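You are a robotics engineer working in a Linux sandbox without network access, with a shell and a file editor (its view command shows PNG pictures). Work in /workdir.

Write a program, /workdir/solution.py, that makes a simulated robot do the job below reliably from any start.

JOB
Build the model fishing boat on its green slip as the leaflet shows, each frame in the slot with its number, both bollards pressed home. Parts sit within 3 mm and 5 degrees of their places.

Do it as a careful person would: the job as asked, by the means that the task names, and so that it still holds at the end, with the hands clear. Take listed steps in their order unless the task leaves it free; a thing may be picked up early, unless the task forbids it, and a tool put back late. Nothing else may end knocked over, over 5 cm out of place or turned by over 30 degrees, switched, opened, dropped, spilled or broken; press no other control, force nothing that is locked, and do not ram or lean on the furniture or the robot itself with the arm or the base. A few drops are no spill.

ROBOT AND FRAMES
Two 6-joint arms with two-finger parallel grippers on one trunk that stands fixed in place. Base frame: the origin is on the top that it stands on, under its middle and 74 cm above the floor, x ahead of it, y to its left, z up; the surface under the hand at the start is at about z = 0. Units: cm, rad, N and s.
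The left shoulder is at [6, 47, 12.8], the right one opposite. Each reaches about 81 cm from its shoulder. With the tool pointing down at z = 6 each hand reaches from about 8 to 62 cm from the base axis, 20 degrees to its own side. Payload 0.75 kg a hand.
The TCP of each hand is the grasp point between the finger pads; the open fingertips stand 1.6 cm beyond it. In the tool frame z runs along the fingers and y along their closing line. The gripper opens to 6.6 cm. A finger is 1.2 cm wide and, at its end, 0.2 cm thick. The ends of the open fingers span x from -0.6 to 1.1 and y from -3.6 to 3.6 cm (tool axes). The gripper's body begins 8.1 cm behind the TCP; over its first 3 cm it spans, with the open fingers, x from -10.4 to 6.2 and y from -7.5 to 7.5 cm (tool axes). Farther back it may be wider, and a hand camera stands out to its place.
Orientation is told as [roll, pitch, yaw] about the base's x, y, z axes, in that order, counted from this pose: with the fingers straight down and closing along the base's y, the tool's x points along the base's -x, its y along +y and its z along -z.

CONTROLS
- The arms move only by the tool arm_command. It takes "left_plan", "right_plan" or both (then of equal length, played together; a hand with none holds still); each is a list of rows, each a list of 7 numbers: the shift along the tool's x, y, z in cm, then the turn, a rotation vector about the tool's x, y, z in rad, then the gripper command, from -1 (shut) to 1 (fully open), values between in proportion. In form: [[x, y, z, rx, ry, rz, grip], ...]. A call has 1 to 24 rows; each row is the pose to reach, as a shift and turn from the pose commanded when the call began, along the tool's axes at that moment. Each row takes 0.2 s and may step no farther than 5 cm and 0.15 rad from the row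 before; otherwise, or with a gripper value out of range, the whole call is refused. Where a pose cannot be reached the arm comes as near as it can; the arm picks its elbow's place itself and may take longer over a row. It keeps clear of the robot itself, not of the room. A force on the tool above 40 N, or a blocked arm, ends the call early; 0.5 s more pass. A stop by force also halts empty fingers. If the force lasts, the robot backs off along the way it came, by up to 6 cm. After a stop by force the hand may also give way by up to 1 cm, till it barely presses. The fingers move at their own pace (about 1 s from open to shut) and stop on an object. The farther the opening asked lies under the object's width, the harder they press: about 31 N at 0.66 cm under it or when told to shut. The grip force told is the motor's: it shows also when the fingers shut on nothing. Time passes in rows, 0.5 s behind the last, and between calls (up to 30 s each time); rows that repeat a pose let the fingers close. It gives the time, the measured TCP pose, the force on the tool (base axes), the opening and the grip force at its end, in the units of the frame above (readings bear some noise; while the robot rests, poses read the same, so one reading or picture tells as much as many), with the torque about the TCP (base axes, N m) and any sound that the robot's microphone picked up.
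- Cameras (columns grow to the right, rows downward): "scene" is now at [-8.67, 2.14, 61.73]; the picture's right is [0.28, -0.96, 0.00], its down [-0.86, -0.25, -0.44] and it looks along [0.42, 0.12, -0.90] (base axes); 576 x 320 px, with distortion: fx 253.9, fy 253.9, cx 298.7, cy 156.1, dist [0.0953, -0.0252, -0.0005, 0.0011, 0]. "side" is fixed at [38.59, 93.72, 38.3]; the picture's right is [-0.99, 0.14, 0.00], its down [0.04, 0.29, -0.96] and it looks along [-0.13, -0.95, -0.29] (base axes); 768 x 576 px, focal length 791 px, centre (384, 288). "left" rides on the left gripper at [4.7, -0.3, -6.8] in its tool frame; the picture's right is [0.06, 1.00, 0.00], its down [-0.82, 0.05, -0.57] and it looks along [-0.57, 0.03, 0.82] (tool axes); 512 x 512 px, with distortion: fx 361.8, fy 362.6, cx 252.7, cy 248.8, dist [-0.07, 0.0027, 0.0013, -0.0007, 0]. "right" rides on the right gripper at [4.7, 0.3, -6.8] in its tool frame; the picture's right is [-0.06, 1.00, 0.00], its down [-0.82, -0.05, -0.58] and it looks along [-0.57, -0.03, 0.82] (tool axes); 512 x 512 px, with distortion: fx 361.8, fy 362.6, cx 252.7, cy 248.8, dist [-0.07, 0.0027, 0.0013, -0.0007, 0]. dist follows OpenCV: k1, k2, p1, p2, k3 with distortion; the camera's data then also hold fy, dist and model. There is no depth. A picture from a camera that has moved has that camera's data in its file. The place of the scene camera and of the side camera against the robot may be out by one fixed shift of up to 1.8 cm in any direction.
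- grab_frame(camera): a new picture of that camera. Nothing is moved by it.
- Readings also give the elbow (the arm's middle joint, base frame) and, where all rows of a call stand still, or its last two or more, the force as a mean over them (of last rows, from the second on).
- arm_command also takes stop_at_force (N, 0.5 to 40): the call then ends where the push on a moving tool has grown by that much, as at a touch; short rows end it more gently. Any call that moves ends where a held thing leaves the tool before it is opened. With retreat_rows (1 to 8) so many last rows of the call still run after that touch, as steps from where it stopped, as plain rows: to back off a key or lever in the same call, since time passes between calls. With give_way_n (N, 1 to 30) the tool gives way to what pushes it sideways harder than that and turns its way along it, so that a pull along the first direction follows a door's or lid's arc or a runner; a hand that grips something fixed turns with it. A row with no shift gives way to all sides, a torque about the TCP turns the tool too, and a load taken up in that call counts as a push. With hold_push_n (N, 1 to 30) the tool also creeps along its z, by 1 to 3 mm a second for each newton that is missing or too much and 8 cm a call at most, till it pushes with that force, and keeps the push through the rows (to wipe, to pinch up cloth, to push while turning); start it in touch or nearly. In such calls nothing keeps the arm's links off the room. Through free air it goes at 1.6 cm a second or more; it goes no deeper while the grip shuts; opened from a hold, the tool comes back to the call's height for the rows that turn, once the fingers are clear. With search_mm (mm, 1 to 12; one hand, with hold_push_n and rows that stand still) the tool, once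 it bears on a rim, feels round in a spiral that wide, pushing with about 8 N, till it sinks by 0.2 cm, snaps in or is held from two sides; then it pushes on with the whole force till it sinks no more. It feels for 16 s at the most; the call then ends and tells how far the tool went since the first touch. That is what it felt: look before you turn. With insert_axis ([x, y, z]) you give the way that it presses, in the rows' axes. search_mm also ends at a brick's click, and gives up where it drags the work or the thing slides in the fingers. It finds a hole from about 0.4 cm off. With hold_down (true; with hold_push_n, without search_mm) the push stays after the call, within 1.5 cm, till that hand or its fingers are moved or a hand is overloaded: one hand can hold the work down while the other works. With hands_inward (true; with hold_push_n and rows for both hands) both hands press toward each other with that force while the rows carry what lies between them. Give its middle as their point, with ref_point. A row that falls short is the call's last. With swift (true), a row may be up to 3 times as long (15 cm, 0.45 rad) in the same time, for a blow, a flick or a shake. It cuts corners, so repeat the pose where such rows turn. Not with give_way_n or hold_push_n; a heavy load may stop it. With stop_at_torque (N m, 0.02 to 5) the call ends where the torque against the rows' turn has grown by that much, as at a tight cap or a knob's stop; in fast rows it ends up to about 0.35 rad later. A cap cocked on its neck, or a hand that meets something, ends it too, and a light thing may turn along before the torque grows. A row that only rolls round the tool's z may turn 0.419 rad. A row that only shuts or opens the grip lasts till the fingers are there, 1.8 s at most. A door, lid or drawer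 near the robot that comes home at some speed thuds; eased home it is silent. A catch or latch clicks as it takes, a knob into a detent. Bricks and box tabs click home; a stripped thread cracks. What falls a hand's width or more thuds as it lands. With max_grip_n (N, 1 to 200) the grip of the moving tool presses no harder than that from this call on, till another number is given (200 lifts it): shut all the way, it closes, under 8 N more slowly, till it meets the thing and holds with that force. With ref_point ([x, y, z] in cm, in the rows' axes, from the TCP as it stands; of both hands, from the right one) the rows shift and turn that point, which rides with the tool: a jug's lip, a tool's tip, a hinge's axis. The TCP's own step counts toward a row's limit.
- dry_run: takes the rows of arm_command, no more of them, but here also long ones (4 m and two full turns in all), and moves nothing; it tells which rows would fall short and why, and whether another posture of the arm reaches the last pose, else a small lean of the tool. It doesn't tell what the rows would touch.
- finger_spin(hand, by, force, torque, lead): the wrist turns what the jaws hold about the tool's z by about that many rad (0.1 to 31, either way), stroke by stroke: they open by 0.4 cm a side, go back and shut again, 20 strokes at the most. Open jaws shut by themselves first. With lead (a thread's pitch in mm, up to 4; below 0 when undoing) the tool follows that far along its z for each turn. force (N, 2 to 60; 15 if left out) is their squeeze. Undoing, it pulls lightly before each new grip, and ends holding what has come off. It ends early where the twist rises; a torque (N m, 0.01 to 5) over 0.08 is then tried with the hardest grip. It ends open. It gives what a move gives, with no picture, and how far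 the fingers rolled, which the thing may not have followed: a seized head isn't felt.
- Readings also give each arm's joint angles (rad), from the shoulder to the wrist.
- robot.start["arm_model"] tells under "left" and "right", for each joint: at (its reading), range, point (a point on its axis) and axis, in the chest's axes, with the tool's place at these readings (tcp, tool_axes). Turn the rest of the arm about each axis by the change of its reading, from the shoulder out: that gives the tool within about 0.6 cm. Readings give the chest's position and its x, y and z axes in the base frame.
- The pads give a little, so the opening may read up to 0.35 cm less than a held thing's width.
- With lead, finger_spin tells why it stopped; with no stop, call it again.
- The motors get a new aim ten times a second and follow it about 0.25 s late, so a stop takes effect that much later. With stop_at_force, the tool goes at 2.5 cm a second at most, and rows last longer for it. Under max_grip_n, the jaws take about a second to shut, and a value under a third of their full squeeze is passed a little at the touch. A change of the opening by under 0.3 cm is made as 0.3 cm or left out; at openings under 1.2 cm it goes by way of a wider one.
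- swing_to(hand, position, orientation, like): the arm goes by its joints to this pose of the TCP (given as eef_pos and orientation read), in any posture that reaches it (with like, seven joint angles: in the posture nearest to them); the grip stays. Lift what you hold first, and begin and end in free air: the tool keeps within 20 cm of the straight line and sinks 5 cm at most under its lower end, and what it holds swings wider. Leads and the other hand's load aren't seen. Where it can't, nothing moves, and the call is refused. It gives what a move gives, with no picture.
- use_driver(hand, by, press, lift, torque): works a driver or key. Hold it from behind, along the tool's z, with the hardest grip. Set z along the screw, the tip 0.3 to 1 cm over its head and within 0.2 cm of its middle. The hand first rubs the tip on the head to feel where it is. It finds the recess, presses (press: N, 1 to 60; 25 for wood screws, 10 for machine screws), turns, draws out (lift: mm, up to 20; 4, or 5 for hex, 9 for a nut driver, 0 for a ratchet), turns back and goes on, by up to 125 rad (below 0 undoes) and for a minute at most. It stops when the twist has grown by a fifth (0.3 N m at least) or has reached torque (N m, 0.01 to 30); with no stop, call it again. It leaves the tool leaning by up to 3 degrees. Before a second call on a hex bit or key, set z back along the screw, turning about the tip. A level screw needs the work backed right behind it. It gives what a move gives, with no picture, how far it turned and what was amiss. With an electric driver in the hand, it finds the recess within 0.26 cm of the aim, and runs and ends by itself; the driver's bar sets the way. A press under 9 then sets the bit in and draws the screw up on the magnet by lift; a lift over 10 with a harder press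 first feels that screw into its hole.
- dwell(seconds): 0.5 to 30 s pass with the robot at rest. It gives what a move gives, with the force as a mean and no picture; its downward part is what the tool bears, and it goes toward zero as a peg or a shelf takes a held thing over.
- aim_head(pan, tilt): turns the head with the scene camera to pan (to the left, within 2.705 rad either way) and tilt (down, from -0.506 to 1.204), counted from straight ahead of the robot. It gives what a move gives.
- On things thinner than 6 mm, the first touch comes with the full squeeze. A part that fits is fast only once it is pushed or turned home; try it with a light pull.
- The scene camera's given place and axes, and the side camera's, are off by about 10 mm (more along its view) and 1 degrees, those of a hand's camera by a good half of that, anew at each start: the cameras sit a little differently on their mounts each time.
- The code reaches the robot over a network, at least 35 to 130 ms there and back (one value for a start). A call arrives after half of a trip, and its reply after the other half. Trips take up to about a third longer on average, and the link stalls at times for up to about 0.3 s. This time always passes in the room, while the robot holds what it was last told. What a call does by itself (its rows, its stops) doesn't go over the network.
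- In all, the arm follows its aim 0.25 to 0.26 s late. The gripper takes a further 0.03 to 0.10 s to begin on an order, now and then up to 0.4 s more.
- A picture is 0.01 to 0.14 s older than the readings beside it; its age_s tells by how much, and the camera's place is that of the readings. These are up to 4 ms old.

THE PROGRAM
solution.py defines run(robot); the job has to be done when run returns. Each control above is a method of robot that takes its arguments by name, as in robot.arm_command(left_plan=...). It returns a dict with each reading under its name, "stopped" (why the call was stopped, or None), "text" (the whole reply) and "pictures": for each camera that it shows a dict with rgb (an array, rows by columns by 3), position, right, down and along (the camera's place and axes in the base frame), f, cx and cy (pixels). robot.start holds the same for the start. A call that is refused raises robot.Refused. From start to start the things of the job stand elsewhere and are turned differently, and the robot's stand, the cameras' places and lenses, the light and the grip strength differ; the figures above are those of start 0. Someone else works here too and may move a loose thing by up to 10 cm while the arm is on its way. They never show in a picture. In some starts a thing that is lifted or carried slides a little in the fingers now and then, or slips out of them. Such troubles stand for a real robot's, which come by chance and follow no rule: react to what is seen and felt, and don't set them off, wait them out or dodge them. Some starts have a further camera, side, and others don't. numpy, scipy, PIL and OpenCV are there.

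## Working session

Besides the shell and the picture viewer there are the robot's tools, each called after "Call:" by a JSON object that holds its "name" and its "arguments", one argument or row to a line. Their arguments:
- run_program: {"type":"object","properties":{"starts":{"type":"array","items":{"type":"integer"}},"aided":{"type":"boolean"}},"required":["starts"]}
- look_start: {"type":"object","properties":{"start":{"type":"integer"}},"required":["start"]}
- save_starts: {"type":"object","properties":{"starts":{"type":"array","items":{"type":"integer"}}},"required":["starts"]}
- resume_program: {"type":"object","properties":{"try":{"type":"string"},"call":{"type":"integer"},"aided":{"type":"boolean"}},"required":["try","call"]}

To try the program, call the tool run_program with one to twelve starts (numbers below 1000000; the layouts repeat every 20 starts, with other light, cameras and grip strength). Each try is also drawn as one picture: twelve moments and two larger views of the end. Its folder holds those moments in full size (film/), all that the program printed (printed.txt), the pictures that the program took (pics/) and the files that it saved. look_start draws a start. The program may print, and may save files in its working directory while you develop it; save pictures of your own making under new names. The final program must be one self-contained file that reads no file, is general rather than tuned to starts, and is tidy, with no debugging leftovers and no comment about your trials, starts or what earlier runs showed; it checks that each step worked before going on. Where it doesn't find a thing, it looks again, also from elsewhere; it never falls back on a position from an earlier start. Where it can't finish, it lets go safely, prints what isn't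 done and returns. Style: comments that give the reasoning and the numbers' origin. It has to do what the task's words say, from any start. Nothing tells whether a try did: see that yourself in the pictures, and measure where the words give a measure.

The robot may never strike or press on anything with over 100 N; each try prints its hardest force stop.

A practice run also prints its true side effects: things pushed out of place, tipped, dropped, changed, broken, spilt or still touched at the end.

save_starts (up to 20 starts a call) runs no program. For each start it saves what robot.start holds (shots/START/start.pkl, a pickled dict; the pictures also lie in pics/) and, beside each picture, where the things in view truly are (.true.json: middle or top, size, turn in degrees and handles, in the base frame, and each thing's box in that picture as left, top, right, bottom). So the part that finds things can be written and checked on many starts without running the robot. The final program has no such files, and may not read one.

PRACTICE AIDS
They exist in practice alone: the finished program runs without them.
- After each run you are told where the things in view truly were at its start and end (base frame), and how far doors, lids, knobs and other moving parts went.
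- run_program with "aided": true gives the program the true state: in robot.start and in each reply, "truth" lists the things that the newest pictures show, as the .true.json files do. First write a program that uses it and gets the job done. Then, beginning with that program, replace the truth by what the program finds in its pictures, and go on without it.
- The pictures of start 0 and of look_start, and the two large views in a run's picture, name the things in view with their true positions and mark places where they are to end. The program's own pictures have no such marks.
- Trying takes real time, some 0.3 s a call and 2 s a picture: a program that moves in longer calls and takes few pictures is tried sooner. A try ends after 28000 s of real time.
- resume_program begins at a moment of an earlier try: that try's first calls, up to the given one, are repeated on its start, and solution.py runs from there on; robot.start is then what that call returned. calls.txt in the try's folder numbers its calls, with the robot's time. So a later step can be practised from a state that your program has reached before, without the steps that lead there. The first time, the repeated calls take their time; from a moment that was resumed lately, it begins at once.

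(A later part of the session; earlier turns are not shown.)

```bash
cd /workdir && cat src/room.py src/find.py
```

```text
from scipy.spatial import cKDTree
from find import *

# ---- Keeping clear ----
# The things in the room are clouds of points, the moving arm and its load are balls.

FINE, COARSE = 0.25, 0.9
LEVER = np.array([45, 45, 35, 15, 20, 10])           # about how far (cm) a radian of each joint moves the hand

# The arms stay within these bounds in x and y: 3 cm short of the two walls that the table stands against, short of
# the things on the next bench, and not far behind the robot.
NEAREST, FARTHEST = np.array([-48, -66]), np.array([48, 74])
LEAFLET = Mesh().prism([(27.3, 0), (43, 29), (50, 0)], 1, -24, 24, 'unknown').done()       # at its nearest


def finger_balls():
    """Balls (x, y, z, radius) that fill the finger on the tool's +y side, with the gripper shut."""
    corners = MESHES['finger +'].V[:-8].reshape(-1, 4, 3)[::-1]
    balls, z = [], 1.5
    while z > -7:
        back, front, inner, outer = (np.interp(z, corners[:, 0, 2], corners[:, k, axis])
                                     for k, axis in ((0, 0), (1, 0), (0, 1), (2, 1)))
        r = max((outer - inner) / 2, 0.1)
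        balls += [(x, (inner + outer) / 2, z, 1.1 * r) for x in np.linspace(back + 0.8 * r, front - 0.8 * r, 4)]
        z -= max(1.4 * r, 0.3)
    return np.array(balls)


def arm_balls():
    """For each link, balls that fill its boxes, with 0.5 cm to spare because those are known only roughly."""
    balls = {}
    for link, middle, size, pitch in ARM_BOXES[:-1]:
        count = np.round(np.array(size) / min(size)).astype(int)
        cells = (np.indices(count).reshape(3, -1).T + 0.5) / count - 0.5
        centres = apply(pose(middle, rot(EY * pitch)), cells * size)
        balls.setdefault(link, []).append(np.insert(centres, 3, 0.43 * np.linalg.norm(size / count) + 0.5, axis=1))
    return {link: np.concatenate(rows) for link, rows in balls.items()}


FINGER_BALLS, ARM_BALLS = finger_balls(), arm_balls()


def jaw_balls(opening):
    one = FINGER_BALLS + (0, opening / 2, 0, 0)
    return np.vstack([one, one * (1, -1, 1, 1)])


def gap(tree, centres, radii, cap):
    """The least gap, up to cap, between each of many sets of balls and a cloud, the table or the room's bounds."""
    d = tree.query(centres, eps=0.05, distance_upper_bound=cap + radii.max())[0]
    inside = np.minimum(centres[..., :2] - NEAREST, FARTHEST - centres[..., :2]).min(-1)
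    return (np.minimum(np.minimum(d, inside), centres[..., 2]) - radii).min(-1).clip(max=cap)


def between(a, b, step=1.0):
    """Joint angles from a to b, so close that the hand moves about one step (cm) from each to the next."""
    return np.linspace(a, b, int(np.linalg.norm((b - a) * LEVER) / step) + 2)


class Room:
    """What one arm has to keep clear of: the board, the given parts, the robot's stand and perhaps the other arm."""

    def __init__(self, belief, hand, parts, partner=()):
        """parts are pairs of a name and a pose, partner pairs of the other arm's joint angles and its opening."""
        self.hand, self.stand, self.rng = hand, belief.value['stand'], belief.rng
        small = [(MESHES['board'], np.eye(4))] + [(MESHES[name], T) for name, T in parts]
        large = [(LEAFLET, np.eye(4))] + [(MESHES[name], self.stand @ T) for name, T in STAND]
        for q, opening in partner:
            frames = self.stand @ np.array(links(other(hand), q))
            small += [(MESHES['finger ' + side], frames[6] @ pose((0, y * opening, 0))) for side, y in zip('+-', (0.5, -0.5))]
            large += [(mesh, frames[link] @ T) for link, mesh, T in ARM_MESHES]
        self.fine, self.coarse = (
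            cKDTree(np.concatenate([apply(T, cloud(mesh, spacing)) for mesh, T in small]
                                   + [apply(T, cloud(mesh, COARSE)) for mesh, T in large]), 32, False, False, False)
            for spacing in (FINE, COARSE))

    def clearance(self, q, opening, load=None, cap=0.8):
        """How far (cm, up to cap) the arm is from everything at each row of joint angles.

        load is a held part's name and its pose in the tool's frame."""
        frames = [self.stand @ T for T in links(self.hand, q)]
        centres = [apply(frames[link], balls[:, :3]) for link, balls in ARM_BALLS.items()]
        radii = [balls[:, 3] for balls in ARM_BALLS.values()]
        least = gap(self.coarse, np.concatenate(centres, -2), np.concatenate(radii), cap)
        # A wrist that is bent far brings the hand's body against the forearm, which is 3.5 cm in radius.
        outer = ARM_BALLS[6][np.hypot(*ARM_BALLS[6].T[:2]) > 5]
        body = apply(inv(frames[3]) @ frames[6], outer[:, :3])
        body[..., 2] = body[..., 2].clip(0)
        least = np.minimum(least, 3 * (np.linalg.norm(body, axis=-1) - outer[:, 3] - 3.5).min(-1))
        balls = jaw_balls(opening)
        if load:
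            balls = np.vstack([balls, np.insert(apply(load[1], cloud(MESHES[load[0]], COARSE)), 3, 0.2, axis=1)])
        todo = least > 0
        tree = self.fine if cap < 1 else self.coarse
        least[todo] = np.minimum(least[todo], gap(tree, apply(frames[6][todo], balls[:, :3]), balls[:, 3], cap))
        return least

    def route(self, a, b, opening, load=None, margin=2.0):
        """Corners of a way from a to b in joint space, or None. Two trees grow from the ends till they meet.

        The moving arm trails and sags by about 1 cm, hence the margin; near a tight end it may be less."""
        ends = np.array([a, b])
        tight, least_slack = self.clearance(ends, opening, load, margin) - 0.3, min(slack(ends).min(), 0.05) - 0.01

        def free(p, q):
            """The points of the straight way from p toward q, up to the first that is too close."""
            way = between(p, q)
            need = (tight + 0.1 * np.linalg.norm((way[:, None] - ends) * LEVER, axis=2)).min(1).clip(max=margin - 0.01)
            bad = np.flatnonzero((self.clearance(way, opening, load, margin) < need) | (slack(way) < least_slack))
            return (way[:max(bad[0] - 1, 1)], False) if len(bad) else (way, True)

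        if free(a, b)[1]:
            return [a, b]
        trees = [[[a]], [[b]]]
        for attempt in range(150):
            mine, theirs = trees[attempt % 2], trees[1 - attempt % 2]
            # Most obstacles are passed by going up and drawing the arm in, so the trees grow that way at first.
            T = fk(self.hand, ends[attempt % 2] + (ends[1 - attempt % 2] - ends[attempt % 2]) * self.rng.random() ** 4
                   * (attempt > 3))
            T[2, 3] += self.rng.uniform(4, 9 + attempt / 3)
            goal = ik(self.hand, T) + self.rng.standard_normal(6) * min(attempt / 100, 0.6)
            goal = goal.clip(LOWEST + 0.05, HIGHEST - 0.05)
            for tree in (mine, theirs):
                branch = min(tree, key=lambda way: np.linalg.norm((way[-1] - goal) * LEVER))
                way, through = free(branch[-1], goal)
                goal = way[-1]
                tree.append(branch + [goal])
            if through:
                corners = trees[0][-1] + trees[1][-1][-2::-1]
                for pull in (1, 0.5, 1, 0.5, 0.25):
                    for k in range(len(corners) - 2, 0, -1):
                        q = corners[k] + pull * ((corners[k - 1] + corners[k + 1]) / 2 - corners[k])
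                        if free(corners[k - 1], q)[1] and free(q, corners[k + 1])[1]:
                            corners[k:k + 1] = [q] * (pull < 1)
                return corners
        return None
from belief import *

# ---- Finding parts that may lie anywhere ----

CELL, SPAN, WAYS = 0.2, 24, 16        # the ground's grid (cm), its half width, and the number of edge directions
LEVEL = 0.5                           # edges are taken to lie at a multiple of this height
PLACES = np.stack(np.meshgrid(np.arange(-20, 40, 2.0), np.arange(-62, 63, 2.0), [0.5]), -1).reshape(-1, 3)
SHADE = np.float32([0.925, 0.985, 1.09])      # in the shade, blue falls off more than red


def kind(name):
    return name.rstrip(' 123456').split()[-1]


def is_round(name):
    return kind(name) in ('funnel', 'bollard', 'mast')


def floor(xy):
    """The height of the ground at these places: the table's, the board's or the slip's."""
    height = np.zeros(xy.shape[:-1])
    for middle, size, top in FLATS:
        height[(np.abs(xy - middle) < np.array(size) / 2).all(-1)] = top
    return height


def grounded(mesh, up):
    """The pose of a mesh that touches the ground at the origin with this direction of its own pointing up."""
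    R = axes(up, EX if abs(up[1]) > 0.7 else EY).T
    return pose(-np.r_[(R @ mesh.centre)[:2], (mesh.V @ R[2]).min()], R)


def resting(name):
    """The poses in which a part can lie on level ground at the origin, but for a turn about the vertical."""
    ups = dict(keel=(EX, -EX), frame=(EY,), stringer=(EZ,), deck=(EZ, -EZ), wheelhouse=(EZ, -EZ, EX, EY), hatch=(EZ, -EZ),
               roof=(EZ, -EZ), funnel=(EZ, -EZ, EX), bollard=((1, 0, 0.1), -EZ), mast=(EX,))[kind(name)]
    return [grounded(MESHES[name], up) for up in ups]


def like_paint(logs, paint):
    """How much (0 to 1) log colours look like a paint in more or less light.

    Tints hold to about 0.04, except that gloss washes a strong colour out toward the lamp's white."""
    own = LOG_COLOUR[paint] - LOG_COLOUR[PAINT['white']]
    own = (own - (own @ THIRD)[..., None]).astype(np.float32)
    d = logs - LOG_COLOUR[paint].astype(np.float32)
    light = d @ THIRD
    tint = d - light[..., None] * SHADE
    tint = tint - own * ((tint * own).sum(-1) / ((own * own).sum(-1) + 0.1)).clip(-0.3, 0.1)[..., None]
    return np.exp(-0.5 * ((tint * tint).sum(-1) / 0.08 ** 2 + (light / np.where(light > 0, 0.5, 1.2)) ** 2))


def faces(view):
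    """The face that every fourth pixel of a view shows, or -1."""
    pixels = np.stack(np.meshgrid(*(np.arange(2, n, 4) for n in view.picture.size)), -1)
    return view.cast(view.picture.rays(pixels))[0][1].reshape(pixels.shape[:2])


class Colours:
    """A picture's log colours as they would be in standard light, taken from the board and the table in it."""

    def __init__(self, picture, view):
        face = faces(view)
        ground = [k for k, name in enumerate(view.names) if name in ('table', 'board')]
        bare = np.isin(view.tri_owner[face], ground) & (face >= 0)
        level = bare & (view.up[face] > 0.9)
        excess = (picture.blurred(1)[2::4, 2::4] - LOG_COLOUR[view.paint[face]])[level]
        self.logs = picture.blurred(1) - np.float32(np.median(excess, 0) if len(excess) > 200 else -0.15)
        self.bare = cv2.resize(cv2.erode(np.uint8(bare), np.ones((2, 2))), picture.size.tolist())

    def share(self, view, name):
        """How much the pixels that should show a part have its colours."""
        k = view.names.index(name)
        corners = view.picture.project(view.tris[view.tri_owner == k].reshape(-1, 3)).clip(0, view.picture.size - 1)
        pixels = np.stack(np.meshgrid(*np.linspace(corners.min(0), corners.max(0), 40).T), -1).astype(np.float32)
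        face = view.cast(view.picture.rays(pixels))[0][1].reshape(40, 40)
        mine = (view.tri_owner[face] == k) & (face >= 0)
        logs = cv2.remap(self.logs, pixels, None, cv2.INTER_LINEAR)
        return like_paint(logs[mine], view.paint[face[mine]]).mean() if mine.any() else 0


class Ground:
    """A picture laid flat on the ground, in which parts are sought by their colours and their outlines from above."""

    def __init__(self, belief, picture, hand):
        self.belief, self.picture, self.hand = belief, picture, hand
        self.camera = camera = belief.camera(hand)
        sight = camera[:3, :3] @ (0, -0.15, 1)
        centre = camera[:3, 3] - sight * camera[2, 3] / min(sight[2], -0.5)
        self.xy = centre[:2] + np.stack(np.meshgrid(*[np.arange(-SPAN, SPAN, CELL)] * 2, indexing='ij'), -1)
        self.floor = floor(self.xy)
        self.colours = Colours(picture, View(picture, camera, belief.bodies(hand)))
        self.flats, self.maps = {}, {}

    def flat(self, level):
        """The colours that the cells have if they lie this high above the ground, their slopes, and which are in sight."""
        if level not in self.flats:
            Q = apply(inv(self.camera), np.dstack([self.xy, self.floor + level * LEVEL]))
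            uv = self.picture.project(Q).astype(np.float32)
            logs = cv2.remap(self.colours.logs, uv, None, cv2.INTER_LINEAR)
            seen = cv2.erode(cv2.remap(self.colours.bare, uv, None, cv2.INTER_NEAREST), np.ones((3, 3))) > 0
            seen &= ((self.xy > PLACES[0, :2]) & (self.xy < PLACES[-1, :2])).all(-1)
            self.flats[level] = logs, 3 * np.array(np.gradient(cv2.GaussianBlur(logs, (0, 0), 0.8), axis=(0, 1))), seen
        return self.flats[level]

    def edges(self, level, way, expect):
        """How much each cell looks like an edge at this height, facing this way, with this step in colour."""
        if (level, way, expect) not in self.maps:
            _, (dx, dy), seen = self.flat(level)
            c, s = np.float32([np.cos(way * 2 * np.pi / WAYS), np.sin(way * 2 * np.pi / WAYS)])
            want = np.float32(expect)
            across, along = likeness(c * dx + s * dy, want, False), np.abs((c * dy - s * dx) @ THIRD)
            score = (across / (across + along + 0.1 + 0.4 * np.linalg.norm(want))).astype(np.float32)
            self.maps[level, way, expect] = np.where(seen, score, np.float32(0.1))
        return self.maps[level, way, expect]

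    def patches(self, level, paints):
        """How much more each cell looks like one of these paints than like bare wood."""
        if (level, paints) not in self.maps:
            logs, _, seen = self.flat(level)
            mine, wood = (np.max([like_paint(logs, p) for p in ps], 0) for ps in (paints, (PAINT['table'], PAINT['board'])))
            self.maps[level, paints] = np.where(seen, mine / (mine + wood + 0.1), 0.1).astype(np.float32)
        return self.maps[level, paints]

    def outline(self, name, rest):
        """Points on a resting part's edges as seen from straight above, their directions and steps in colour."""
        mesh = MESHES[name]
        view = View(self.picture, pose((0, 0, 20 + 2 * mesh.radius), rot(EX * np.pi)),
                    [(name, mesh, rest), ('ground', box_mesh((200, 200, 1), 'board'), pose((0, 0, -0.5)))])
        S = view.sample(2, owners=[0])
        contrast = np.linalg.norm(S['expect'], axis=1)
        S = pick(S, contrast > min(0.4 * contrast.max(), 0.1))
        S = pick(S, slice(None, None, len(S['P']) // 50 + 1))
        # An edge is the same from either side, so all are taken from light to dark.
        sense = np.where(S['expect'].sum(1) > 0, -1, 1)[:, None]
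        normal = S['normal'] * sense
        return S['P'], np.arctan2(-normal[:, 1], normal[:, 0]), list(map(tuple, (S['expect'] * sense * 4).round() / 4))

    def mean(self, points, maps):
        """For each cell, the mean of the maps at these offsets from it."""
        n, pad = len(self.xy), int(np.abs(points[:, :2]).max() / CELL) + 2
        total = np.zeros((n + 2 * pad, n + 2 * pad), np.float32)
        for (i, j), one in zip(pad - np.round(points[:, :2] / CELL).astype(int), maps):
            total[i:i + n, j:j + n] += one
        return total[pad:-pad, pad:-pad] / len(points)

    def guesses(self, name):
        """The poses at which a part fits best, best first, each with its score."""
        found, mesh = [], MESHES[name]
        # Points inside a part show one of its paints from whichever side it is seen.
        inside = cloud(mesh, 0.3)
        inside = 0.85 * inside[::len(inside) // 30 + 1] + 0.15 * mesh.centre
        for rest in resting(name):
            P, facing, expect = self.outline(name, rest)
            body = apply(rest, inside)
            paints = tuple(np.unique(mesh.paint[mesh.N @ rest[2, :3] > (0.9 if name in ('roof', 'hatch') else -1)]))
            patches = [self.patches(level, paints) for level in np.round(body[:, 2] / LEVEL).astype(int)]
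            upright = abs(rest[2, 2]) > 0.9
            whole = 0.01 if upright and is_round(name) else np.pi if upright and name not in ('keel', 'deck') else 2 * np.pi
            levels = np.round(P[:, 2] / LEVEL).astype(int)
            best, turn = np.zeros(self.floor.shape), np.zeros(self.floor.shape)
            for yaw in np.arange(0, whole, min(1.5 * CELL / np.linalg.norm(P[:, :2], axis=1).max(), 0.2)):
                R = rot(EZ * yaw)
                ways = np.round((facing + yaw) * WAYS / (2 * np.pi)).astype(int) % WAYS
                score = self.mean(P @ R.T, map(self.edges, levels, ways, expect)) * self.mean(body @ R.T, patches)
                turn[score > best] = yaw
                best = np.maximum(best, score)
            for _ in range(3):
                i, j = np.unravel_index(best.argmax(), best.shape)
                found.append((best[i, j], pose((*self.xy[i, j], self.floor[i, j]), rot(EZ * turn[i, j])) @ rest))
                best[max(i - 6, 0):i + 7, max(j - 6, 0):j + 7] = 0
        self.maps = {}
        return sorted(found, key=lambda guess: -guess[0])

    def find(self, name, hints=()):
        """Places where the part seems to be, best first: the merit (0 to 1) and the pose of each.

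        The best guesses and the hints are fitted to the picture, and judged by their edges and their colours."""
        guesses, fitted, found = self.guesses(name), [], []
        tries = [(T, 0.3) for score, T in guesses[:5] if score > max(0.07, 0.5 * guesses[0][0])]
        for T, shift in tries + list(hints):
            twin = self.belief.copy()
            twin.place(name, T, (shift, shift, 0.3), (0.12, 0.12, 0.12))
            share, count = twin.fit(self.picture, self.hand).get(name, (0, 0))
            if count >= 8:
                merit = share * self.colours.share(twin.view(self.picture, self.hand), name) * (1 - 0.05 * (T[2, 2] < -0.5))
                fitted.append((merit, twin.pose(name), twin.middle(name)))
                debug('     ', name, 'edge %.2f/%d merit %.2f' % (share, count, merit), T[2, :3].round(1), twin.middle(name).round(1))
        for merit, T, middle in sorted(fitted, key=lambda one: -one[0]):
            if all(np.linalg.norm(middle - apply(known, MESHES[name].centre)) > 1.2 for _, known in found):
                found.append((merit, T))
        return found
```

```bash
cd /workdir && cat src/kin.py src/mesh.py src/sight.py
```

```text
import numpy as np
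from scipy.spatial.transform import Rotation as Rot

debug = print

# ---- Geometry ----

EX, EY, EZ = np.eye(3)


def unit(v):
    v = np.asarray(v, float)
    return v / np.linalg.norm(v)


def skew(v):
    return np.array([[0, -v[2], v[1]], [v[2], 0, -v[0]], [-v[1], v[0], 0]])


def rot(w):
    angle = np.linalg.norm(w)
    if angle < 1e-12:
        return np.eye(3)
    K = skew(w) / angle
    return np.eye(3) + np.sin(angle) * K + (1 - np.cos(angle)) * K @ K


def rotvec(T):
    return Rot.from_matrix(T[..., :3, :3]).as_rotvec()


def pose(p=(0, 0, 0), R=None):
    T = np.eye(4)
    T[:3, 3] = p
    if R is not None:
        T[:3, :3] = R
    return T


def inv(T):
    return np.linalg.inv(T)


def apply(T, P):
    """A point or many points, moved by one pose or by each of many."""
    P = np.asarray(P, float)
    return P @ T[..., :3, :3].swapaxes(-1, -2) + (T[..., None, :3, 3] if P.ndim > 1 else T[..., :3, 3])


def axes(z, y):
    """The rotation with this z axis whose y axis is nearest to y."""
    z = unit(z)
    y = unit(np.asarray(y, float) - z * np.dot(y, z))
    return np.column_stack([np.cross(y, z), y, z])


def nudge(step):
    return pose(step[:3], rot(step[3:]))


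def difference(A, B):
    """The shift and turn, in A's axes, that lead from pose A to pose B."""
    D = inv(A) @ B
    return np.r_[D[:3, 3], rotvec(D)]


def adjoint(T):
    """Maps a small shift and turn in T's axes to the same motion about the origin."""
    A = np.zeros((6, 6))
    A[:3, :3] = A[3:, 3:] = T[:3, :3]
    A[:3, 3:] = skew(T[:3, 3]) @ T[:3, :3]
    return A


# ---- The arms' kinematics ----
# Lengths and joint ranges are those of robot.start["arm_model"]. The upper arm is cranked by CRANK rad.

UPPER_ARM, CRANK, FOREARM, HAND = 30.585, 0.1963, 30.0, 19.98
HANDS = ('left', 'right')
SHOULDER = {'left': np.array([6, 47, 12.82]), 'right': np.array([6, -47, 12.82])}
SENSE = {'left': -1.0, 'right': 1.0}
LOWEST = np.array([-3.05, -1.81, CRANK + 0.15, -3.05, 0.2, -3.05])
HIGHEST = np.array([3.05, 1.22, 3.0, 3.05, 2.15, 3.05])
TIP = np.array([0.29, 0, 1.6])                       # the middle of the fingertips' ends, in the tool's frame
WIDEST = 6.6


def other(hand):
    return HANDS[hand == 'left']


def links(hand, q):
    """The frame of each of the six joints and of the tool, for one or many rows of joint angles."""
    q = np.asarray(q, float)
    s = SENSE[hand]
    angles = q * (s, 1, 1, s, 1, s) + (0, CRANK, -CRANK, 0, 0, 0)
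    T = pose(SHOULDER[hand])
    frames = []
    for k, length in enumerate((0, 0, UPPER_ARM, FOREARM, 0, 0)):
        i, j = (0, 1) if k in (0, 3, 5) else (2, 0)
        step = np.broadcast_to(pose((0, 0, length)), q.shape[:-1] + (4, 4)).copy()
        step[..., i, i] = step[..., j, j] = np.cos(angles[..., k])
        step[..., j, i] = np.sin(angles[..., k])
        step[..., i, j] = -step[..., j, i]
        T = T @ step
        frames.append(T)
    return frames + [T @ pose((0, 0, HAND))]


def fk(hand, q):
    return links(hand, q)[-1]


def joint_twists(hand, q):
    """The tool's motion about the base's origin for a radian of each joint, as columns."""
    frames = np.array(links(hand, q)[:6])
    about = np.array([T[:3, 2] * SENSE[hand] if k in (0, 3, 5) else T[:3, 1] for k, T in enumerate(frames)])
    return np.vstack([np.cross(frames[:, :3, 3], about).T, about.T])


def ik(hand, T):
    """Joint angles (elbow up, wrist bent forward) for one or many tool poses, or as near as the arm stretches."""
    s = SENSE[hand]
    x, y, z = np.moveaxis(T[..., :3, 3] - T[..., :3, 2] * HAND - SHOULDER[hand], -1, 0)
    d = np.sqrt(x * x + y * y + z * z).clip(1, UPPER_ARM + FOREARM - 1e-6)
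    bearing, lean = np.arctan2(y, x), np.arctan2(np.hypot(x, y), z)
    a = np.arccos((UPPER_ARM ** 2 + d * d - FOREARM ** 2) / (2 * UPPER_ARM * d))
    b = np.arccos((FOREARM ** 2 + d * d - UPPER_ARM ** 2) / (2 * FOREARM * d))
    forearm = Rot.from_euler('ZY', np.stack([bearing, lean + b], -1).reshape(-1, 2)).as_matrix()
    M = forearm.reshape(d.shape + (3, 3)).swapaxes(-1, -2) @ T[..., :3, :3]
    return np.stack([s * bearing, lean - a - CRANK, a + b + CRANK, s * np.arctan2(M[..., 1, 2], M[..., 0, 2]),
                     np.arccos(M[..., 2, 2].clip(-1, 1)), s * np.arctan2(M[..., 2, 1], -M[..., 2, 0])], -1)


def slack(q):
    """About how far (rad) an arm is from its stops, from a straight elbow or wrist, and from a wrist over its foot."""
    out = UPPER_ARM * np.sin(q[..., 1] + CRANK) + FOREARM * np.sin(q[..., 1] + q[..., 2])
    return np.minimum(np.minimum(q - LOWEST, HIGHEST - q).min(-1), (out - 8) / 20)


def joints(reply, hand):
    """The six joint angles; the third of the seven that are told is always zero.

    They are told in steps of 1.5 mrad, but the tool's place to 0.1 mm, so that is used to refine them."""
    q = np.delete(np.array(reply[hand + '_joint angles'], float), 2)
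    J, place = joint_twists(hand, q), fk(hand, q)[:3, 3]
    J = J[:3] - skew(place) @ J[3:]
    return q + J.T @ np.linalg.solve(J @ J.T + (0.01 / 0.0005) ** 2 * np.eye(3), reply[hand + '_eef_pos'] - place)
from functools import lru_cache
import numpy as np
from kin import *

COLOURS = dict(table=(148, 116, 80), board=(200, 170, 125), ply=(225, 182, 118), deck=(250, 225, 168),
               redwood=(200, 108, 72), slip=(128, 148, 120), block=(245, 195, 135), walnut=(110, 76, 56),
               white=(248, 235, 213), glass=(56, 56, 54), roof=(209, 76, 63), hatch=(88, 125, 96),
               ochre=(205, 146, 46), black=(62, 59, 55), spar=(190, 135, 80), robot=(30, 27, 25), unknown=(0, 0, 0),
               **{'dot 1': (135, 65, 140), 'dot 2': (55, 105, 175), 'dot 3': (65, 140, 60), 'dot 4': (225, 190, 40),
                  'dot 5': (235, 120, 30), 'dot 6': (200, 45, 30)})
PAINT = {name: i for i, name in enumerate(COLOURS)}
LOG_COLOUR = np.log(np.array(list(COLOURS.values()), float) + 12)


def ears(poly):
    left = list(range(len(poly)))
    turn = lambda a, b, c: (b[0] - a[0]) * (c[1] - a[1]) - (b[1] - a[1]) * (c[0] - a[0])
    sense = np.sign(sum(turn(poly[0], poly[i], poly[i + 1]) for i in range(1, len(poly) - 1)))
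    out = []
    while len(left) > 3:
        best = None
        for k in range(len(left)):
            tri = [left[k - 1], left[k], left[(k + 1) % len(left)]]
            a, b, c = poly[tri]
            if sense * turn(a, b, c) <= 1e-7:
                continue
            rest = poly[[i for i in left if i not in tri]].T
            inside = np.min([sense * turn(a, b, rest), sense * turn(b, c, rest), sense * turn(c, a, rest)], 0) > -1e-7
            size = np.linalg.norm(a - c)
            if not inside.any() and (best is None or size < best[0]):
                best = size, k, tri
        if best is None:
            break
        out.append(best[2])
        del left[best[1]]
    return out + [left[:3]]


class Mesh:
    def __init__(self):
        self.V, self.F, self.paint, self.sure = np.zeros((0, 3)), [], [], []

    def loft(self, loops, paint, tube=False, sure=True):
        loops = np.array(loops, float)
        m, n = loops.shape[:2]
        paints = [paint] * m if isinstance(paint, str) else paint
        F, P = [], []
        for k in range(m if tube else m - 1):
            a, b = k * n, (k + 1) % m * n
            for i in range(n):
                j = (i + 1) % n
                F += [(a + i, a + j, b + j), (a + i, b + j, b + i)]
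                P += [paints[k]] * 2
        for k in () if tube else (0, m - 1):
            flat = np.delete(loops[k], np.argmin(np.ptp(loops[k], axis=0)), axis=1)
            for t in ears(flat) if k == 0 or m > 1 else []:
                F.append(tuple(k * n + i for i in (t[::-1] if k == 0 else t)))
                P.append(paints[max(k - 1, 0)])
        V, F = loops.reshape(-1, 3), np.array(F)
        if np.linalg.det(V[F]).sum() < 0:
            F = F[:, ::-1]
        self.F += list(F + len(self.V))
        self.V = np.vstack([self.V, V])
        self.paint += [PAINT[p] for p in P]
        self.sure += [sure] * len(F)
        return self

    def prism(self, outline, axis, lo, hi, paint, **kw):
        return self.loft([np.insert(np.array(outline, float), axis, h, axis=1) for h in (lo, hi)], paint, **kw)

    def box(self, x, y, dx, dy, lo, hi, paint, **kw):
        return self.prism(rect(dx, dy) + (x, y), 2, lo, hi, paint, **kw)

    def stack(self, x, y, levels, paint, **kw):
        return self.loft([np.insert(o + (x, y), 2, z, axis=1) for o, z in levels], paint, **kw)

    def lead_in(self, x, y, dx, dy, z, paint):
        """The taper under a box that guides it into its seat."""
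        return self.stack(x, y, [(rect(dx - 0.3, dy - 0.3), z - 0.2), (rect(dx, dy), z)], paint)

    def turned(self, x, y, profile, paint, **kw):
        return self.stack(x, y, [(circle(r), z) for r, z in profile], paint, **kw)

    def socket(self, x, y, outer, inner, lo, hi, paint):
        inside = 'black' if np.ptp(inner[:, 0]) < 1 and len(inner) > 4 else paint          # a narrow bore is dark
        return self.stack(x, y, [(outer, lo), (outer, hi), (inner, hi), (inner, lo)], [paint, paint, inside, paint], tube=True)

    def done(self):
        self.F, self.paint, self.sure = np.array(self.F), np.array(self.paint), np.array(self.sure)
        a, b, c = self.V[self.F].transpose(1, 0, 2)
        N = np.cross(b - a, c - a)
        self.N = N / np.linalg.norm(N, axis=1, keepdims=True).clip(1e-9)
        beside = {}
        for f, tri in enumerate(self.F.tolist()):
            for k in range(3):
                beside.setdefault(tuple(sorted((tri[k], tri[k - 1]))), []).append(f)
        E = np.array([list(e) + f for e, f in beside.items() if len(f) == 2 and self.sure[f[0]]], int).reshape(-1, 4)
        flat = (self.N[E[:, 2]] * self.N[E[:, 3]]).sum(1)
        repainted = self.paint[E[:, 2]] != self.paint[E[:, 3]]
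        keep = (flat < 0.9999) | repainted
        self.E, self.sharp = E[keep], ((flat < 0.6) | repainted)[keep]
        self.centre = (self.V.min(0) + self.V.max(0)) / 2
        self.radius = np.linalg.norm(self.V - self.centre, axis=1).max()
        return self


@lru_cache(maxsize=None)
def cloud(mesh, spacing):
    """Points about this far apart all over a mesh."""
    rows = []
    for corners in mesh.V[mesh.F]:
        k = np.linalg.norm(corners - np.roll(corners, 1, 0), axis=1).argmax()
        a, b, c = corners[k - 1], corners[k], corners[k - 2]
        base = np.linalg.norm(b - a)
        for t in np.linspace(0, 1, int(np.linalg.norm(np.cross(b - a, c - a)) / base / spacing) + 2):
            s = np.linspace(0, 1, int(base * (1 - t) / spacing) + 2)[:, None]
            rows.append((a + (b - a) * s) * (1 - t) + c * t)
    P = np.concatenate(rows)
    return P[np.unique(np.round(P / spacing), axis=0, return_index=True)[1]]


SIDES = 16


def circle(r):
    a = np.arange(SIDES) * 2 * np.pi / SIDES
    return np.column_stack([np.cos(a), np.sin(a)]) * r * 1.01


def square(half):
    c = circle(1)
    return c / np.abs(c).max(1, keepdims=True) * half


def rect(dx, dy):
    return np.array([(1, 1), (-1, 1), (-1, -1), (1, -1)]) * (dx / 2, dy / 2)


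def mirrored(half):
    return list(half) + [(-a, b) for a, b in half[::-1]]
import cv2
from mesh import *


THIRD = np.full(3, 1 / 3, np.float32)


class Picture:
    def __init__(self, data):
        self.rgb = data['rgb']
        self.soft = cv2.GaussianBlur(self.rgb.astype(np.float32), (0, 0), 0.7)
        self.logs = {}
        self.f = np.array([data['f'], data.get('fy', data['f'])])
        self.c = np.array([data['cx'], data['cy']])
        self.dist = np.array(data.get('dist', np.zeros(5)), float)
        self.size = np.array(self.rgb.shape[1::-1])
        self.told = pose(data['position'], Rot.from_matrix(
            np.column_stack([data['right'], data['down'], data['along']])).as_matrix())
        self.span = np.abs(self.rays(np.array([[0, 0], self.size]))[:, :2]).max(0)

    def project(self, Q):
        depth = Q[..., 2].clip(1e-3)
        x, y = Q[..., 0] / depth, Q[..., 1] / depth
        k1, k2, p1, p2, k3 = self.dist.tolist()
        r2 = (x * x + y * y).clip(max=3)
        s = 1 + r2 * (k1 + r2 * (k2 + r2 * k3))
        return np.stack([x * s + 2 * p1 * x * y + p2 * (r2 + 2 * x * x),
                         y * s + 2 * p2 * x * y + p1 * (r2 + 2 * y * y)], -1) * self.f + self.c

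    def blurred(self, scale):
        if scale not in self.logs:
            self.logs[scale] = np.log(cv2.GaussianBlur(self.soft, (0, 0), 0.45 * scale) + 12)
        return self.logs[scale]

    def rays(self, uv):
        flat = (np.asarray(uv, float).reshape(-1, 1, 2) - self.c) / self.f
        return np.insert(cv2.undistortPoints(flat, np.eye(3), self.dist)[:, 0], 2, 1, axis=1)


class View:
    """The meshes as one camera sees them."""

    def __init__(self, picture, camera, bodies):
        self.picture, self.camera = picture, camera
        to_camera = inv(camera)
        self.names, tris, paints, ups, owners, edges, ends, owner = [], [], [], [], [], [], [], []
        self.walls = np.array([[1, 0, picture.span[0]], [-1, 0, picture.span[0]],
                               [0, 1, picture.span[1]], [0, -1, picture.span[1]]])
        self.walls /= np.linalg.norm(self.walls, axis=1, keepdims=True)
        for name, mesh, T in bodies:
            C = to_camera @ T
            if (self.walls @ apply(C, mesh.centre)).min() < -mesh.radius:
                continue
            V = apply(C, mesh.V)
            front = ((mesh.N @ C[:3, :3].T) * V[mesh.F[:, 0]]).sum(1) < 0
            a, b = front[mesh.E[:, 2]], front[mesh.E[:, 3]]
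            E = mesh.E[(a != b) | (a & b & mesh.sharp), :2]
            tris.append(V[mesh.F[front]])
            paints.append(mesh.paint[front])
            ups.append(mesh.N[front] @ T[2, :3])
            owners.append(np.full(front.sum(), len(self.names)))
            edges.append(V[E])
            ends.append(E)
            owner.append(np.full(len(E), len(self.names)))
            self.names.append(name)
        tris = np.concatenate(tris)
        keep = (tris @ self.walls.T).max(1).min(1) > 0
        self.tris, self.paint, self.up, self.tri_owner = tris[keep], *(np.concatenate(x)[keep] for x in (paints, ups, owners))
        self.edges, self.ends, self.edge_owner = map(np.concatenate, (edges, ends, owner))
        a, b, c = self.tris.transpose(1, 0, 2)
        self.sides = np.stack([np.cross(b, a), np.cross(c, b), np.cross(a, c)], 1)
        self.volume = (self.sides[:, 0] * c).sum(1)
        flat = self.tris[..., :2] / self.tris[..., 2:].clip(1e-3)
        self.lo, self.hi = flat.min(1).astype(np.float32), flat.max(1).astype(np.float32)

    def cast(self, rays, shifts=(0,), margin=0.0):
        """Depth and face of the first hit of each ray, for each of a few small shifts of the rays."""
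        x, y = rays[:, :1].astype(np.float32), rays[:, 1:2].astype(np.float32)
        lo, hi = self.lo - np.float32(margin), self.hi + np.float32(margin)
        i, f = np.nonzero((x > lo[:, 0]) & (x < hi[:, 0]) & (y > lo[:, 1]) & (y < hi[:, 1]))
        out = []
        for shift in shifts:
            w = np.einsum('nij,nj->ni', self.sides[f], (rays + shift)[i])
            hit = w.min(1) >= 0
            z = self.volume[f[hit]] / w[hit].sum(1).clip(1e-12)
            order = np.argsort(-z)
            depth, face = np.full(len(rays), 1e3), np.full(len(rays), -1)
            depth[i[hit][order]], face[i[hit][order]] = z[order], f[hit][order]
            out.append((depth, face))
        return out

    def shade(self, face):
        return LOG_COLOUR[self.paint[face]] + np.log(0.5 + 0.5 * self.up[face].clip(-0.4, 1))[:, None]

    def sample_of(self, owners, gap):
        """At most some 300 samples of these bodies."""
        S = self.sample(4, gap, owners)
        return pick(S, slice(None, None, len(S['P']) // 300 + 1))

    def sample(self, spacing, gap=2.0, owners=None):
        """Points on the visible edges, with what the model expects on either side."""
        pic = self.picture
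        A, B = self.edges[:, 0], self.edges[:, 1]
        da, db = A @ self.walls.T - 0.02, B @ self.walls.T - 0.02
        cut = da / np.where(da == db, 1, da - db)
        t0, t1 = np.where(da < 0, cut, 0).max(1), np.where(db < 0, cut, 1).min(1)
        wanted = True if owners is None else np.isin(self.edge_owner, owners)
        e = np.flatnonzero(wanted & (t1 > t0) & ~((da < 0) & (db < 0)).any(1))
        A, B, t0, t1 = A[e], B[e], t0[e], t1[e]
        P0, P1 = A + (B - A) * t0[:, None], A + (B - A) * t1[:, None]
        length = np.linalg.norm(P0[:, :2] / P0[:, 2:] - P1[:, :2] / P1[:, 2:], axis=1) * pic.f[0]
        count = np.diff(np.round(np.r_[0, np.cumsum(length / spacing)])).astype(int)
        k = np.repeat(np.arange(len(e)), count)
        s = (np.arange(len(k)) - (np.cumsum(count) - count)[k] + 0.5) / count[k]
        s = s * P0[k, 2] / (s * P0[k, 2] + (1 - s) * P1[k, 2])
        t = t0[k] + (t1 - t0)[k] * s
        along = (B - A)[k]
        Q = A[k] + along * t[:, None]
        uv = pic.project(Q)
        ok = (uv > 4).all(1) & (uv < pic.size - 5).all(1) & (Q[:, 2] > 1.5)
        k, t, along, Q, uv = k[ok], t[ok], along[ok], Q[ok], uv[ok]
        motion = np.stack([pic.project(Q + 1e-3 * axis) - uv for axis in np.eye(3)], 2) * 1e3
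        normal = np.einsum('nij,nj->ni', motion, along)[:, ::-1] * (1, -1)
        normal /= np.linalg.norm(normal, axis=1, keepdims=True).clip(1e-9)
        step = np.insert(normal * gap / pic.f, 2, 0, axis=1)
        (depth, _), (z0, f0), (z1, f1) = self.cast(Q / Q[:, 2:], (0, -step, step), 1.25 * gap / pic.f[0])
        owner = self.edge_owner[e[k]]
        hidden = (depth < Q[:, 2] - 0.04)
        for z, f in ((z0, f0), (z1, f1)):
            hidden |= (z < Q[:, 2] - 0.6) & (self.tri_owner[f] != owner)
        unknown = (f0 < 0) | (f1 < 0) | (self.paint[f0] == PAINT['unknown']) | (self.paint[f1] == PAINT['unknown'])
        expect = np.where(unknown[:, None], 0, self.shade(f1) - self.shade(f0))
        blank = ~unknown & (np.abs(expect).max(1) < 0.03) & (np.abs(z1 - z0) < 0.4) & (np.abs(self.up[f0]) > 0.9)
        # Between two dark things, gloss decides which looks lighter.
        dark = np.r_[np.isin(self.paint, (PAINT['robot'], PAINT['black'])), False]
        blank |= dark[f0] & dark[f1]
        ok = ~hidden & ~blank
        pull = np.einsum('nij,ni->nj', motion, normal) @ self.camera[:3, :3].T
        P = apply(self.camera, Q)
        return dict(uv=uv[ok], normal=normal[ok], expect=expect[ok], owner=owner[ok], P=P[ok], unknown=unknown[ok],
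                    twist=np.hstack([pull, np.cross(P, pull)])[ok], ends=self.ends[e[k]][ok], t=t[ok])


def likeness(step, expect, unknown):
    """How well a step in log colour across an edge agrees with the step that the model expects."""
    light, want_light = step @ THIRD, expect @ THIRD
    tint, want_tint = step - light[..., None], expect - want_light[..., None]
    tinted = np.linalg.norm(want_tint, axis=-1)
    by_tint = np.einsum('...c,...c', tint, 2.0 * want_tint / tinted.clip(0.2)[..., None])
    by_tint = np.where(unknown, np.sqrt(np.einsum('...c,...c', tint, tint)), by_tint)
    trust = ((np.abs(want_light) - 0.1) / 0.4).clip(0, 1)
    by_light = np.maximum(light * (np.sign(want_light) * (0.7 + 0.3 * trust)), np.abs(light) * (0.7 * (1 - trust)))
    return (by_tint + by_light * (1 - 0.6 * (tinted / 0.4).clip(0, 1))).clip(0)


def agreement(picture, camera, S, twists, scale):
    """Share of the sampled edges that the picture shows, for each of many motions of the samples."""
    centre = S['P'].mean(0)
    turn = Rot.from_rotvec(twists[:, 3:]).as_matrix()
    shift = centre + twists[:, :3] + np.cross(twists[:, 3:], centre) - camera[:3, 3]
    Q = (S['P'] - centre) @ (turn.transpose(0, 2, 1) @ camera[:3, :3]) + (shift @ camera[:3, :3])[:, None]
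    uv = picture.project(Q.astype(np.float32)).astype(np.float32)
    across = (S['normal'] * scale).astype(np.float32)
    a, b = (cv2.remap(picture.blurred(scale), uv + k * across, None, cv2.INTER_LINEAR, borderMode=cv2.BORDER_REPLICATE)
            for k in (-1, 1))
    expect = S['expect'].astype(np.float32)
    s = likeness(b - a, expect, S['unknown'])
    full = 0.1 + 0.3 * np.linalg.norm(expect, axis=1)
    return (s / (s + full)) @ full / full.sum()


def search(picture, camera, samples, spread, rng, count=600):
    """The motion spread @ u (u about standard normal) that lays the samples best on the picture's edges.

    samples(scale) gives the edge samples for a blur of that many pixels; the blur shrinks with the swarm."""
    S = samples(2)
    if len(S['P']) < 6:
        return np.zeros(spread.shape[1])
    pixels = np.linalg.svd(S['twist'] @ spread / np.sqrt(len(S['P'])), full_matrices=False)
    size, ways = pixels[1], pixels[2]
    swarm = rng.standard_normal((2 * count, len(size))) * 1.3
    swarm[0] = 0
    for scale in (8, 6, 4, 3, 2, 1.5):
        if scale > max(size[0], 2):
            continue
        S = max(samples(scale), S, key=lambda one: len(one['P']) >= 6)
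        score = agreement(picture, camera, S, swarm @ ways @ spread.T, scale) - 0.002 * (swarm ** 2).sum(1)
        best = swarm[np.argsort(-score)[:count // 20]]
        swarm = np.repeat(best, 20, axis=0)
        jitter = rng.standard_normal(swarm.shape) * np.minimum(0.4 * scale / size.clip(1e-6), 0.5)
        jitter[::20] = 0
        swarm += jitter
    return best[0] @ ways


def pick(S, keep):
    return {key: value[keep] for key, value in S.items()}


def edge_profiles(picture, S, reach):
    """How much the picture looks like each sample's edge at each offset along its normal."""
    d = np.arange(-reach - 2, reach + 3, dtype=np.float32)
    n = S['normal'].astype(np.float32)
    line = S['uv'].astype(np.float32)[:, None] + n[:, None] * d[:, None]
    side = (n[:, ::-1] * np.float32((1.5, -1.5)))[:, None]
    I = sum(cv2.remap(picture.soft, line + k * side, None, cv2.INTER_LINEAR, borderMode=cv2.BORDER_REPLICATE)
            for k in (-1, 0, 1)) / 3
    level = (I[:, 4:] + I[:, :-4]) / 2 + 12
    G = (I[:, 3:-1] - I[:, 1:-3]) / level
    strength = likeness(G, S['expect'][:, None], S['unknown'][:, None])
    raw = strength * level.mean(2)
    mid, before, after = raw[:, 1:-1], raw[:, :-2], raw[:, 2:]
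    peak = (mid > before) & (mid >= after)
    where = d[3:-3] + 0.5 * (before - after) / np.minimum(before + after - 2 * mid, -1e-6) * peak
    s = strength[:, 1:-1]
    return where, np.where(peak, s * s / (s * s + 0.08 ** 2), 0)


def match(where, score, offset, width):
    """The likeliest edge near each predicted offset, and its weight."""
    fit = score * np.exp(-0.5 * ((where - offset[:, None]) / np.reshape(width, (-1, 1))) ** 2)
    k = fit.argmax(1)
    rows = np.arange(len(k))
    best = fit[rows, k]
    return where[rows, k], best * best / (fit.sum(1) + 1e-6)
```

```bash
cd /workdir && ls runs | tail -12; cat lg.py pr.py off.py; python lg.py 029 101 | head -80
```

```text
023_start5
024_start5
025_start5
026_start5
027_start5
028_start5
029_start100
029_start101
029_start102
029_start103
029_start118
029_start119
import sys,glob,re
for r in sorted(glob.glob(f'runs/{int(sys.argv[1]):03d}_start'+(sys.argv[2] if len(sys.argv)>2 else '*'))):
    print('==',r); out=[]
    for l in open(r+'/printed.txt'):
        l=l.rstrip()
        if not l.strip() or l[0]==' ' and 'picture dropped' not in l or re.match('width|at grasp|in hand|plan|seated|found|CHECK|RECOVER',l): continue
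        m=re.match(r'DONE (.*) \[ ?([\d.]+) +([\d.]+) *\] cpu (\d+)',l)
        out.append(f'{m[1]}✓{m[4]}' if m else '\n   '+l[:230]+'\n')
    print(' '.join(out).replace('\n \n','\n'))
import sys,glob,re
r=glob.glob(f'runs/{int(sys.argv[1]):03d}_start{sys.argv[2]}')[0]; L=open(r+'/printed.txt').read().split('\n')
a=next(i for i,l in enumerate(L) if re.search(sys.argv[3],l)); n=int(sys.argv[4]); skip=int(sys.argv[5]) if len(sys.argv)>5 else 0
for l in L[max(a+skip,0):a+skip+n]:
    if not re.match(r'(left|right)_',l): print(re.sub(r' +',' ',l.replace(' mm ','|').replace(' deg','').replace('finger ','f').replace('frame ','F').replace('stringer ','S'))[:170])
"""compact view of the insertions: after each sink, where the part is"""
import sys,glob,re,ast
import numpy as np
r=glob.glob(f'runs/{int(sys.argv[1]):03d}_start{sys.argv[2]}')[0]; L=open(r+'/printed.txt').read().split('\n'); want=sys.argv[3]
tag='';prev=''; out=[]
for i,l in enumerate(L):
    m=re.match(r'  \[(\d+) (.) (.*?)\] jump',l)
    if m: tag=m[3]; k=m[1]
    if not re.search(want,tag): continue
    if l.startswith('      off'):
        kind='aim' if prev.startswith('      off') else 'at'
        m=re.match(r' +off (\[\[.*\]\]) (\[.*?\]) grip (.*)',l); d=np.array(ast.literal_eval(m[1]))
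        if kind=='aim': flag=True
        elif globals().get('flag'):
            flag=False; print(k,tag,' '.join('%.1f'%x for x in d[0]),'|',' '.join('%.1f'%x for x in d[1]),'F',m[2].replace(',',''),re.sub(r' +',' ',m[3].replace(' mm ','').replace(' deg','')))
    elif l and l[0]!=' ' and re.match('seated|[a-z 0-9]+: ',l) and not re.match('(left|right)_',l): print(re.sub(' +',' ',l)[:100])
    prev=l
== runs/029_start101

   BEGUN 33 [-27.6   4.8]
   keel: it does not go in
 keel✓58 
   pass frame 1 4.11
 frame 1✓69 
   pass frame 2 4.14
 frame 2✓76 frame 3✓87 
   frame 4: it does not go in
 frame 4✓123 frame 5✓134 frame 6✓144 stringer 1✓154 stringer 2✓163 
   deck: it has turned in the fingers
   STOP [ 0.99  0.09  1.83  0.22  0.9  -2.25] [ 0.98  0.1   1.82  0.2   0.94 -2.24] t: 1672.6
   left_eef_pos: [28.84, 5.15, 21.93]
   left_orientation: [-0.7, 1.018, 0.562]
   left_contact_force: [-0.1, -0.3, -0.1]
   left_moment: [0.01, 0.02, -0.04]
   left_width: 6.6
   left_finger_force: 0.1
   left_joint angles: [0.728, 0.094, 0.0, 1.895, 1.34, 0.972, 0.951]
   left_elbow: [12.5, 41.2, 42.12]
   right_eef_pos: [27.3, -9.73, 12.98]
   right_orientation: [-0.332, 0.019, 3.121]
   right_contact_force: [-1.5, -
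   deck: the right arm stopped short: stopped in row 9 (right hand): the held thing left the tool; the commanded pose is now the measured one
   deck: it has turned in the fingers
   deck: it does not go in
   deck: it does not go in
   deck: it does not go in
   deck: it does not go down
   FAILED deck [0.32 0.34] cpu 494
   lay deck [-13.5  22.8   0. ] [0. 0. 1.] 1.89
   NOT DONE ['deck', 'wheelhouse', 'hatch', 'funnel', 'roof', 'bollard 1', 'bollard 2', 'tall mast', 'short mast']
```

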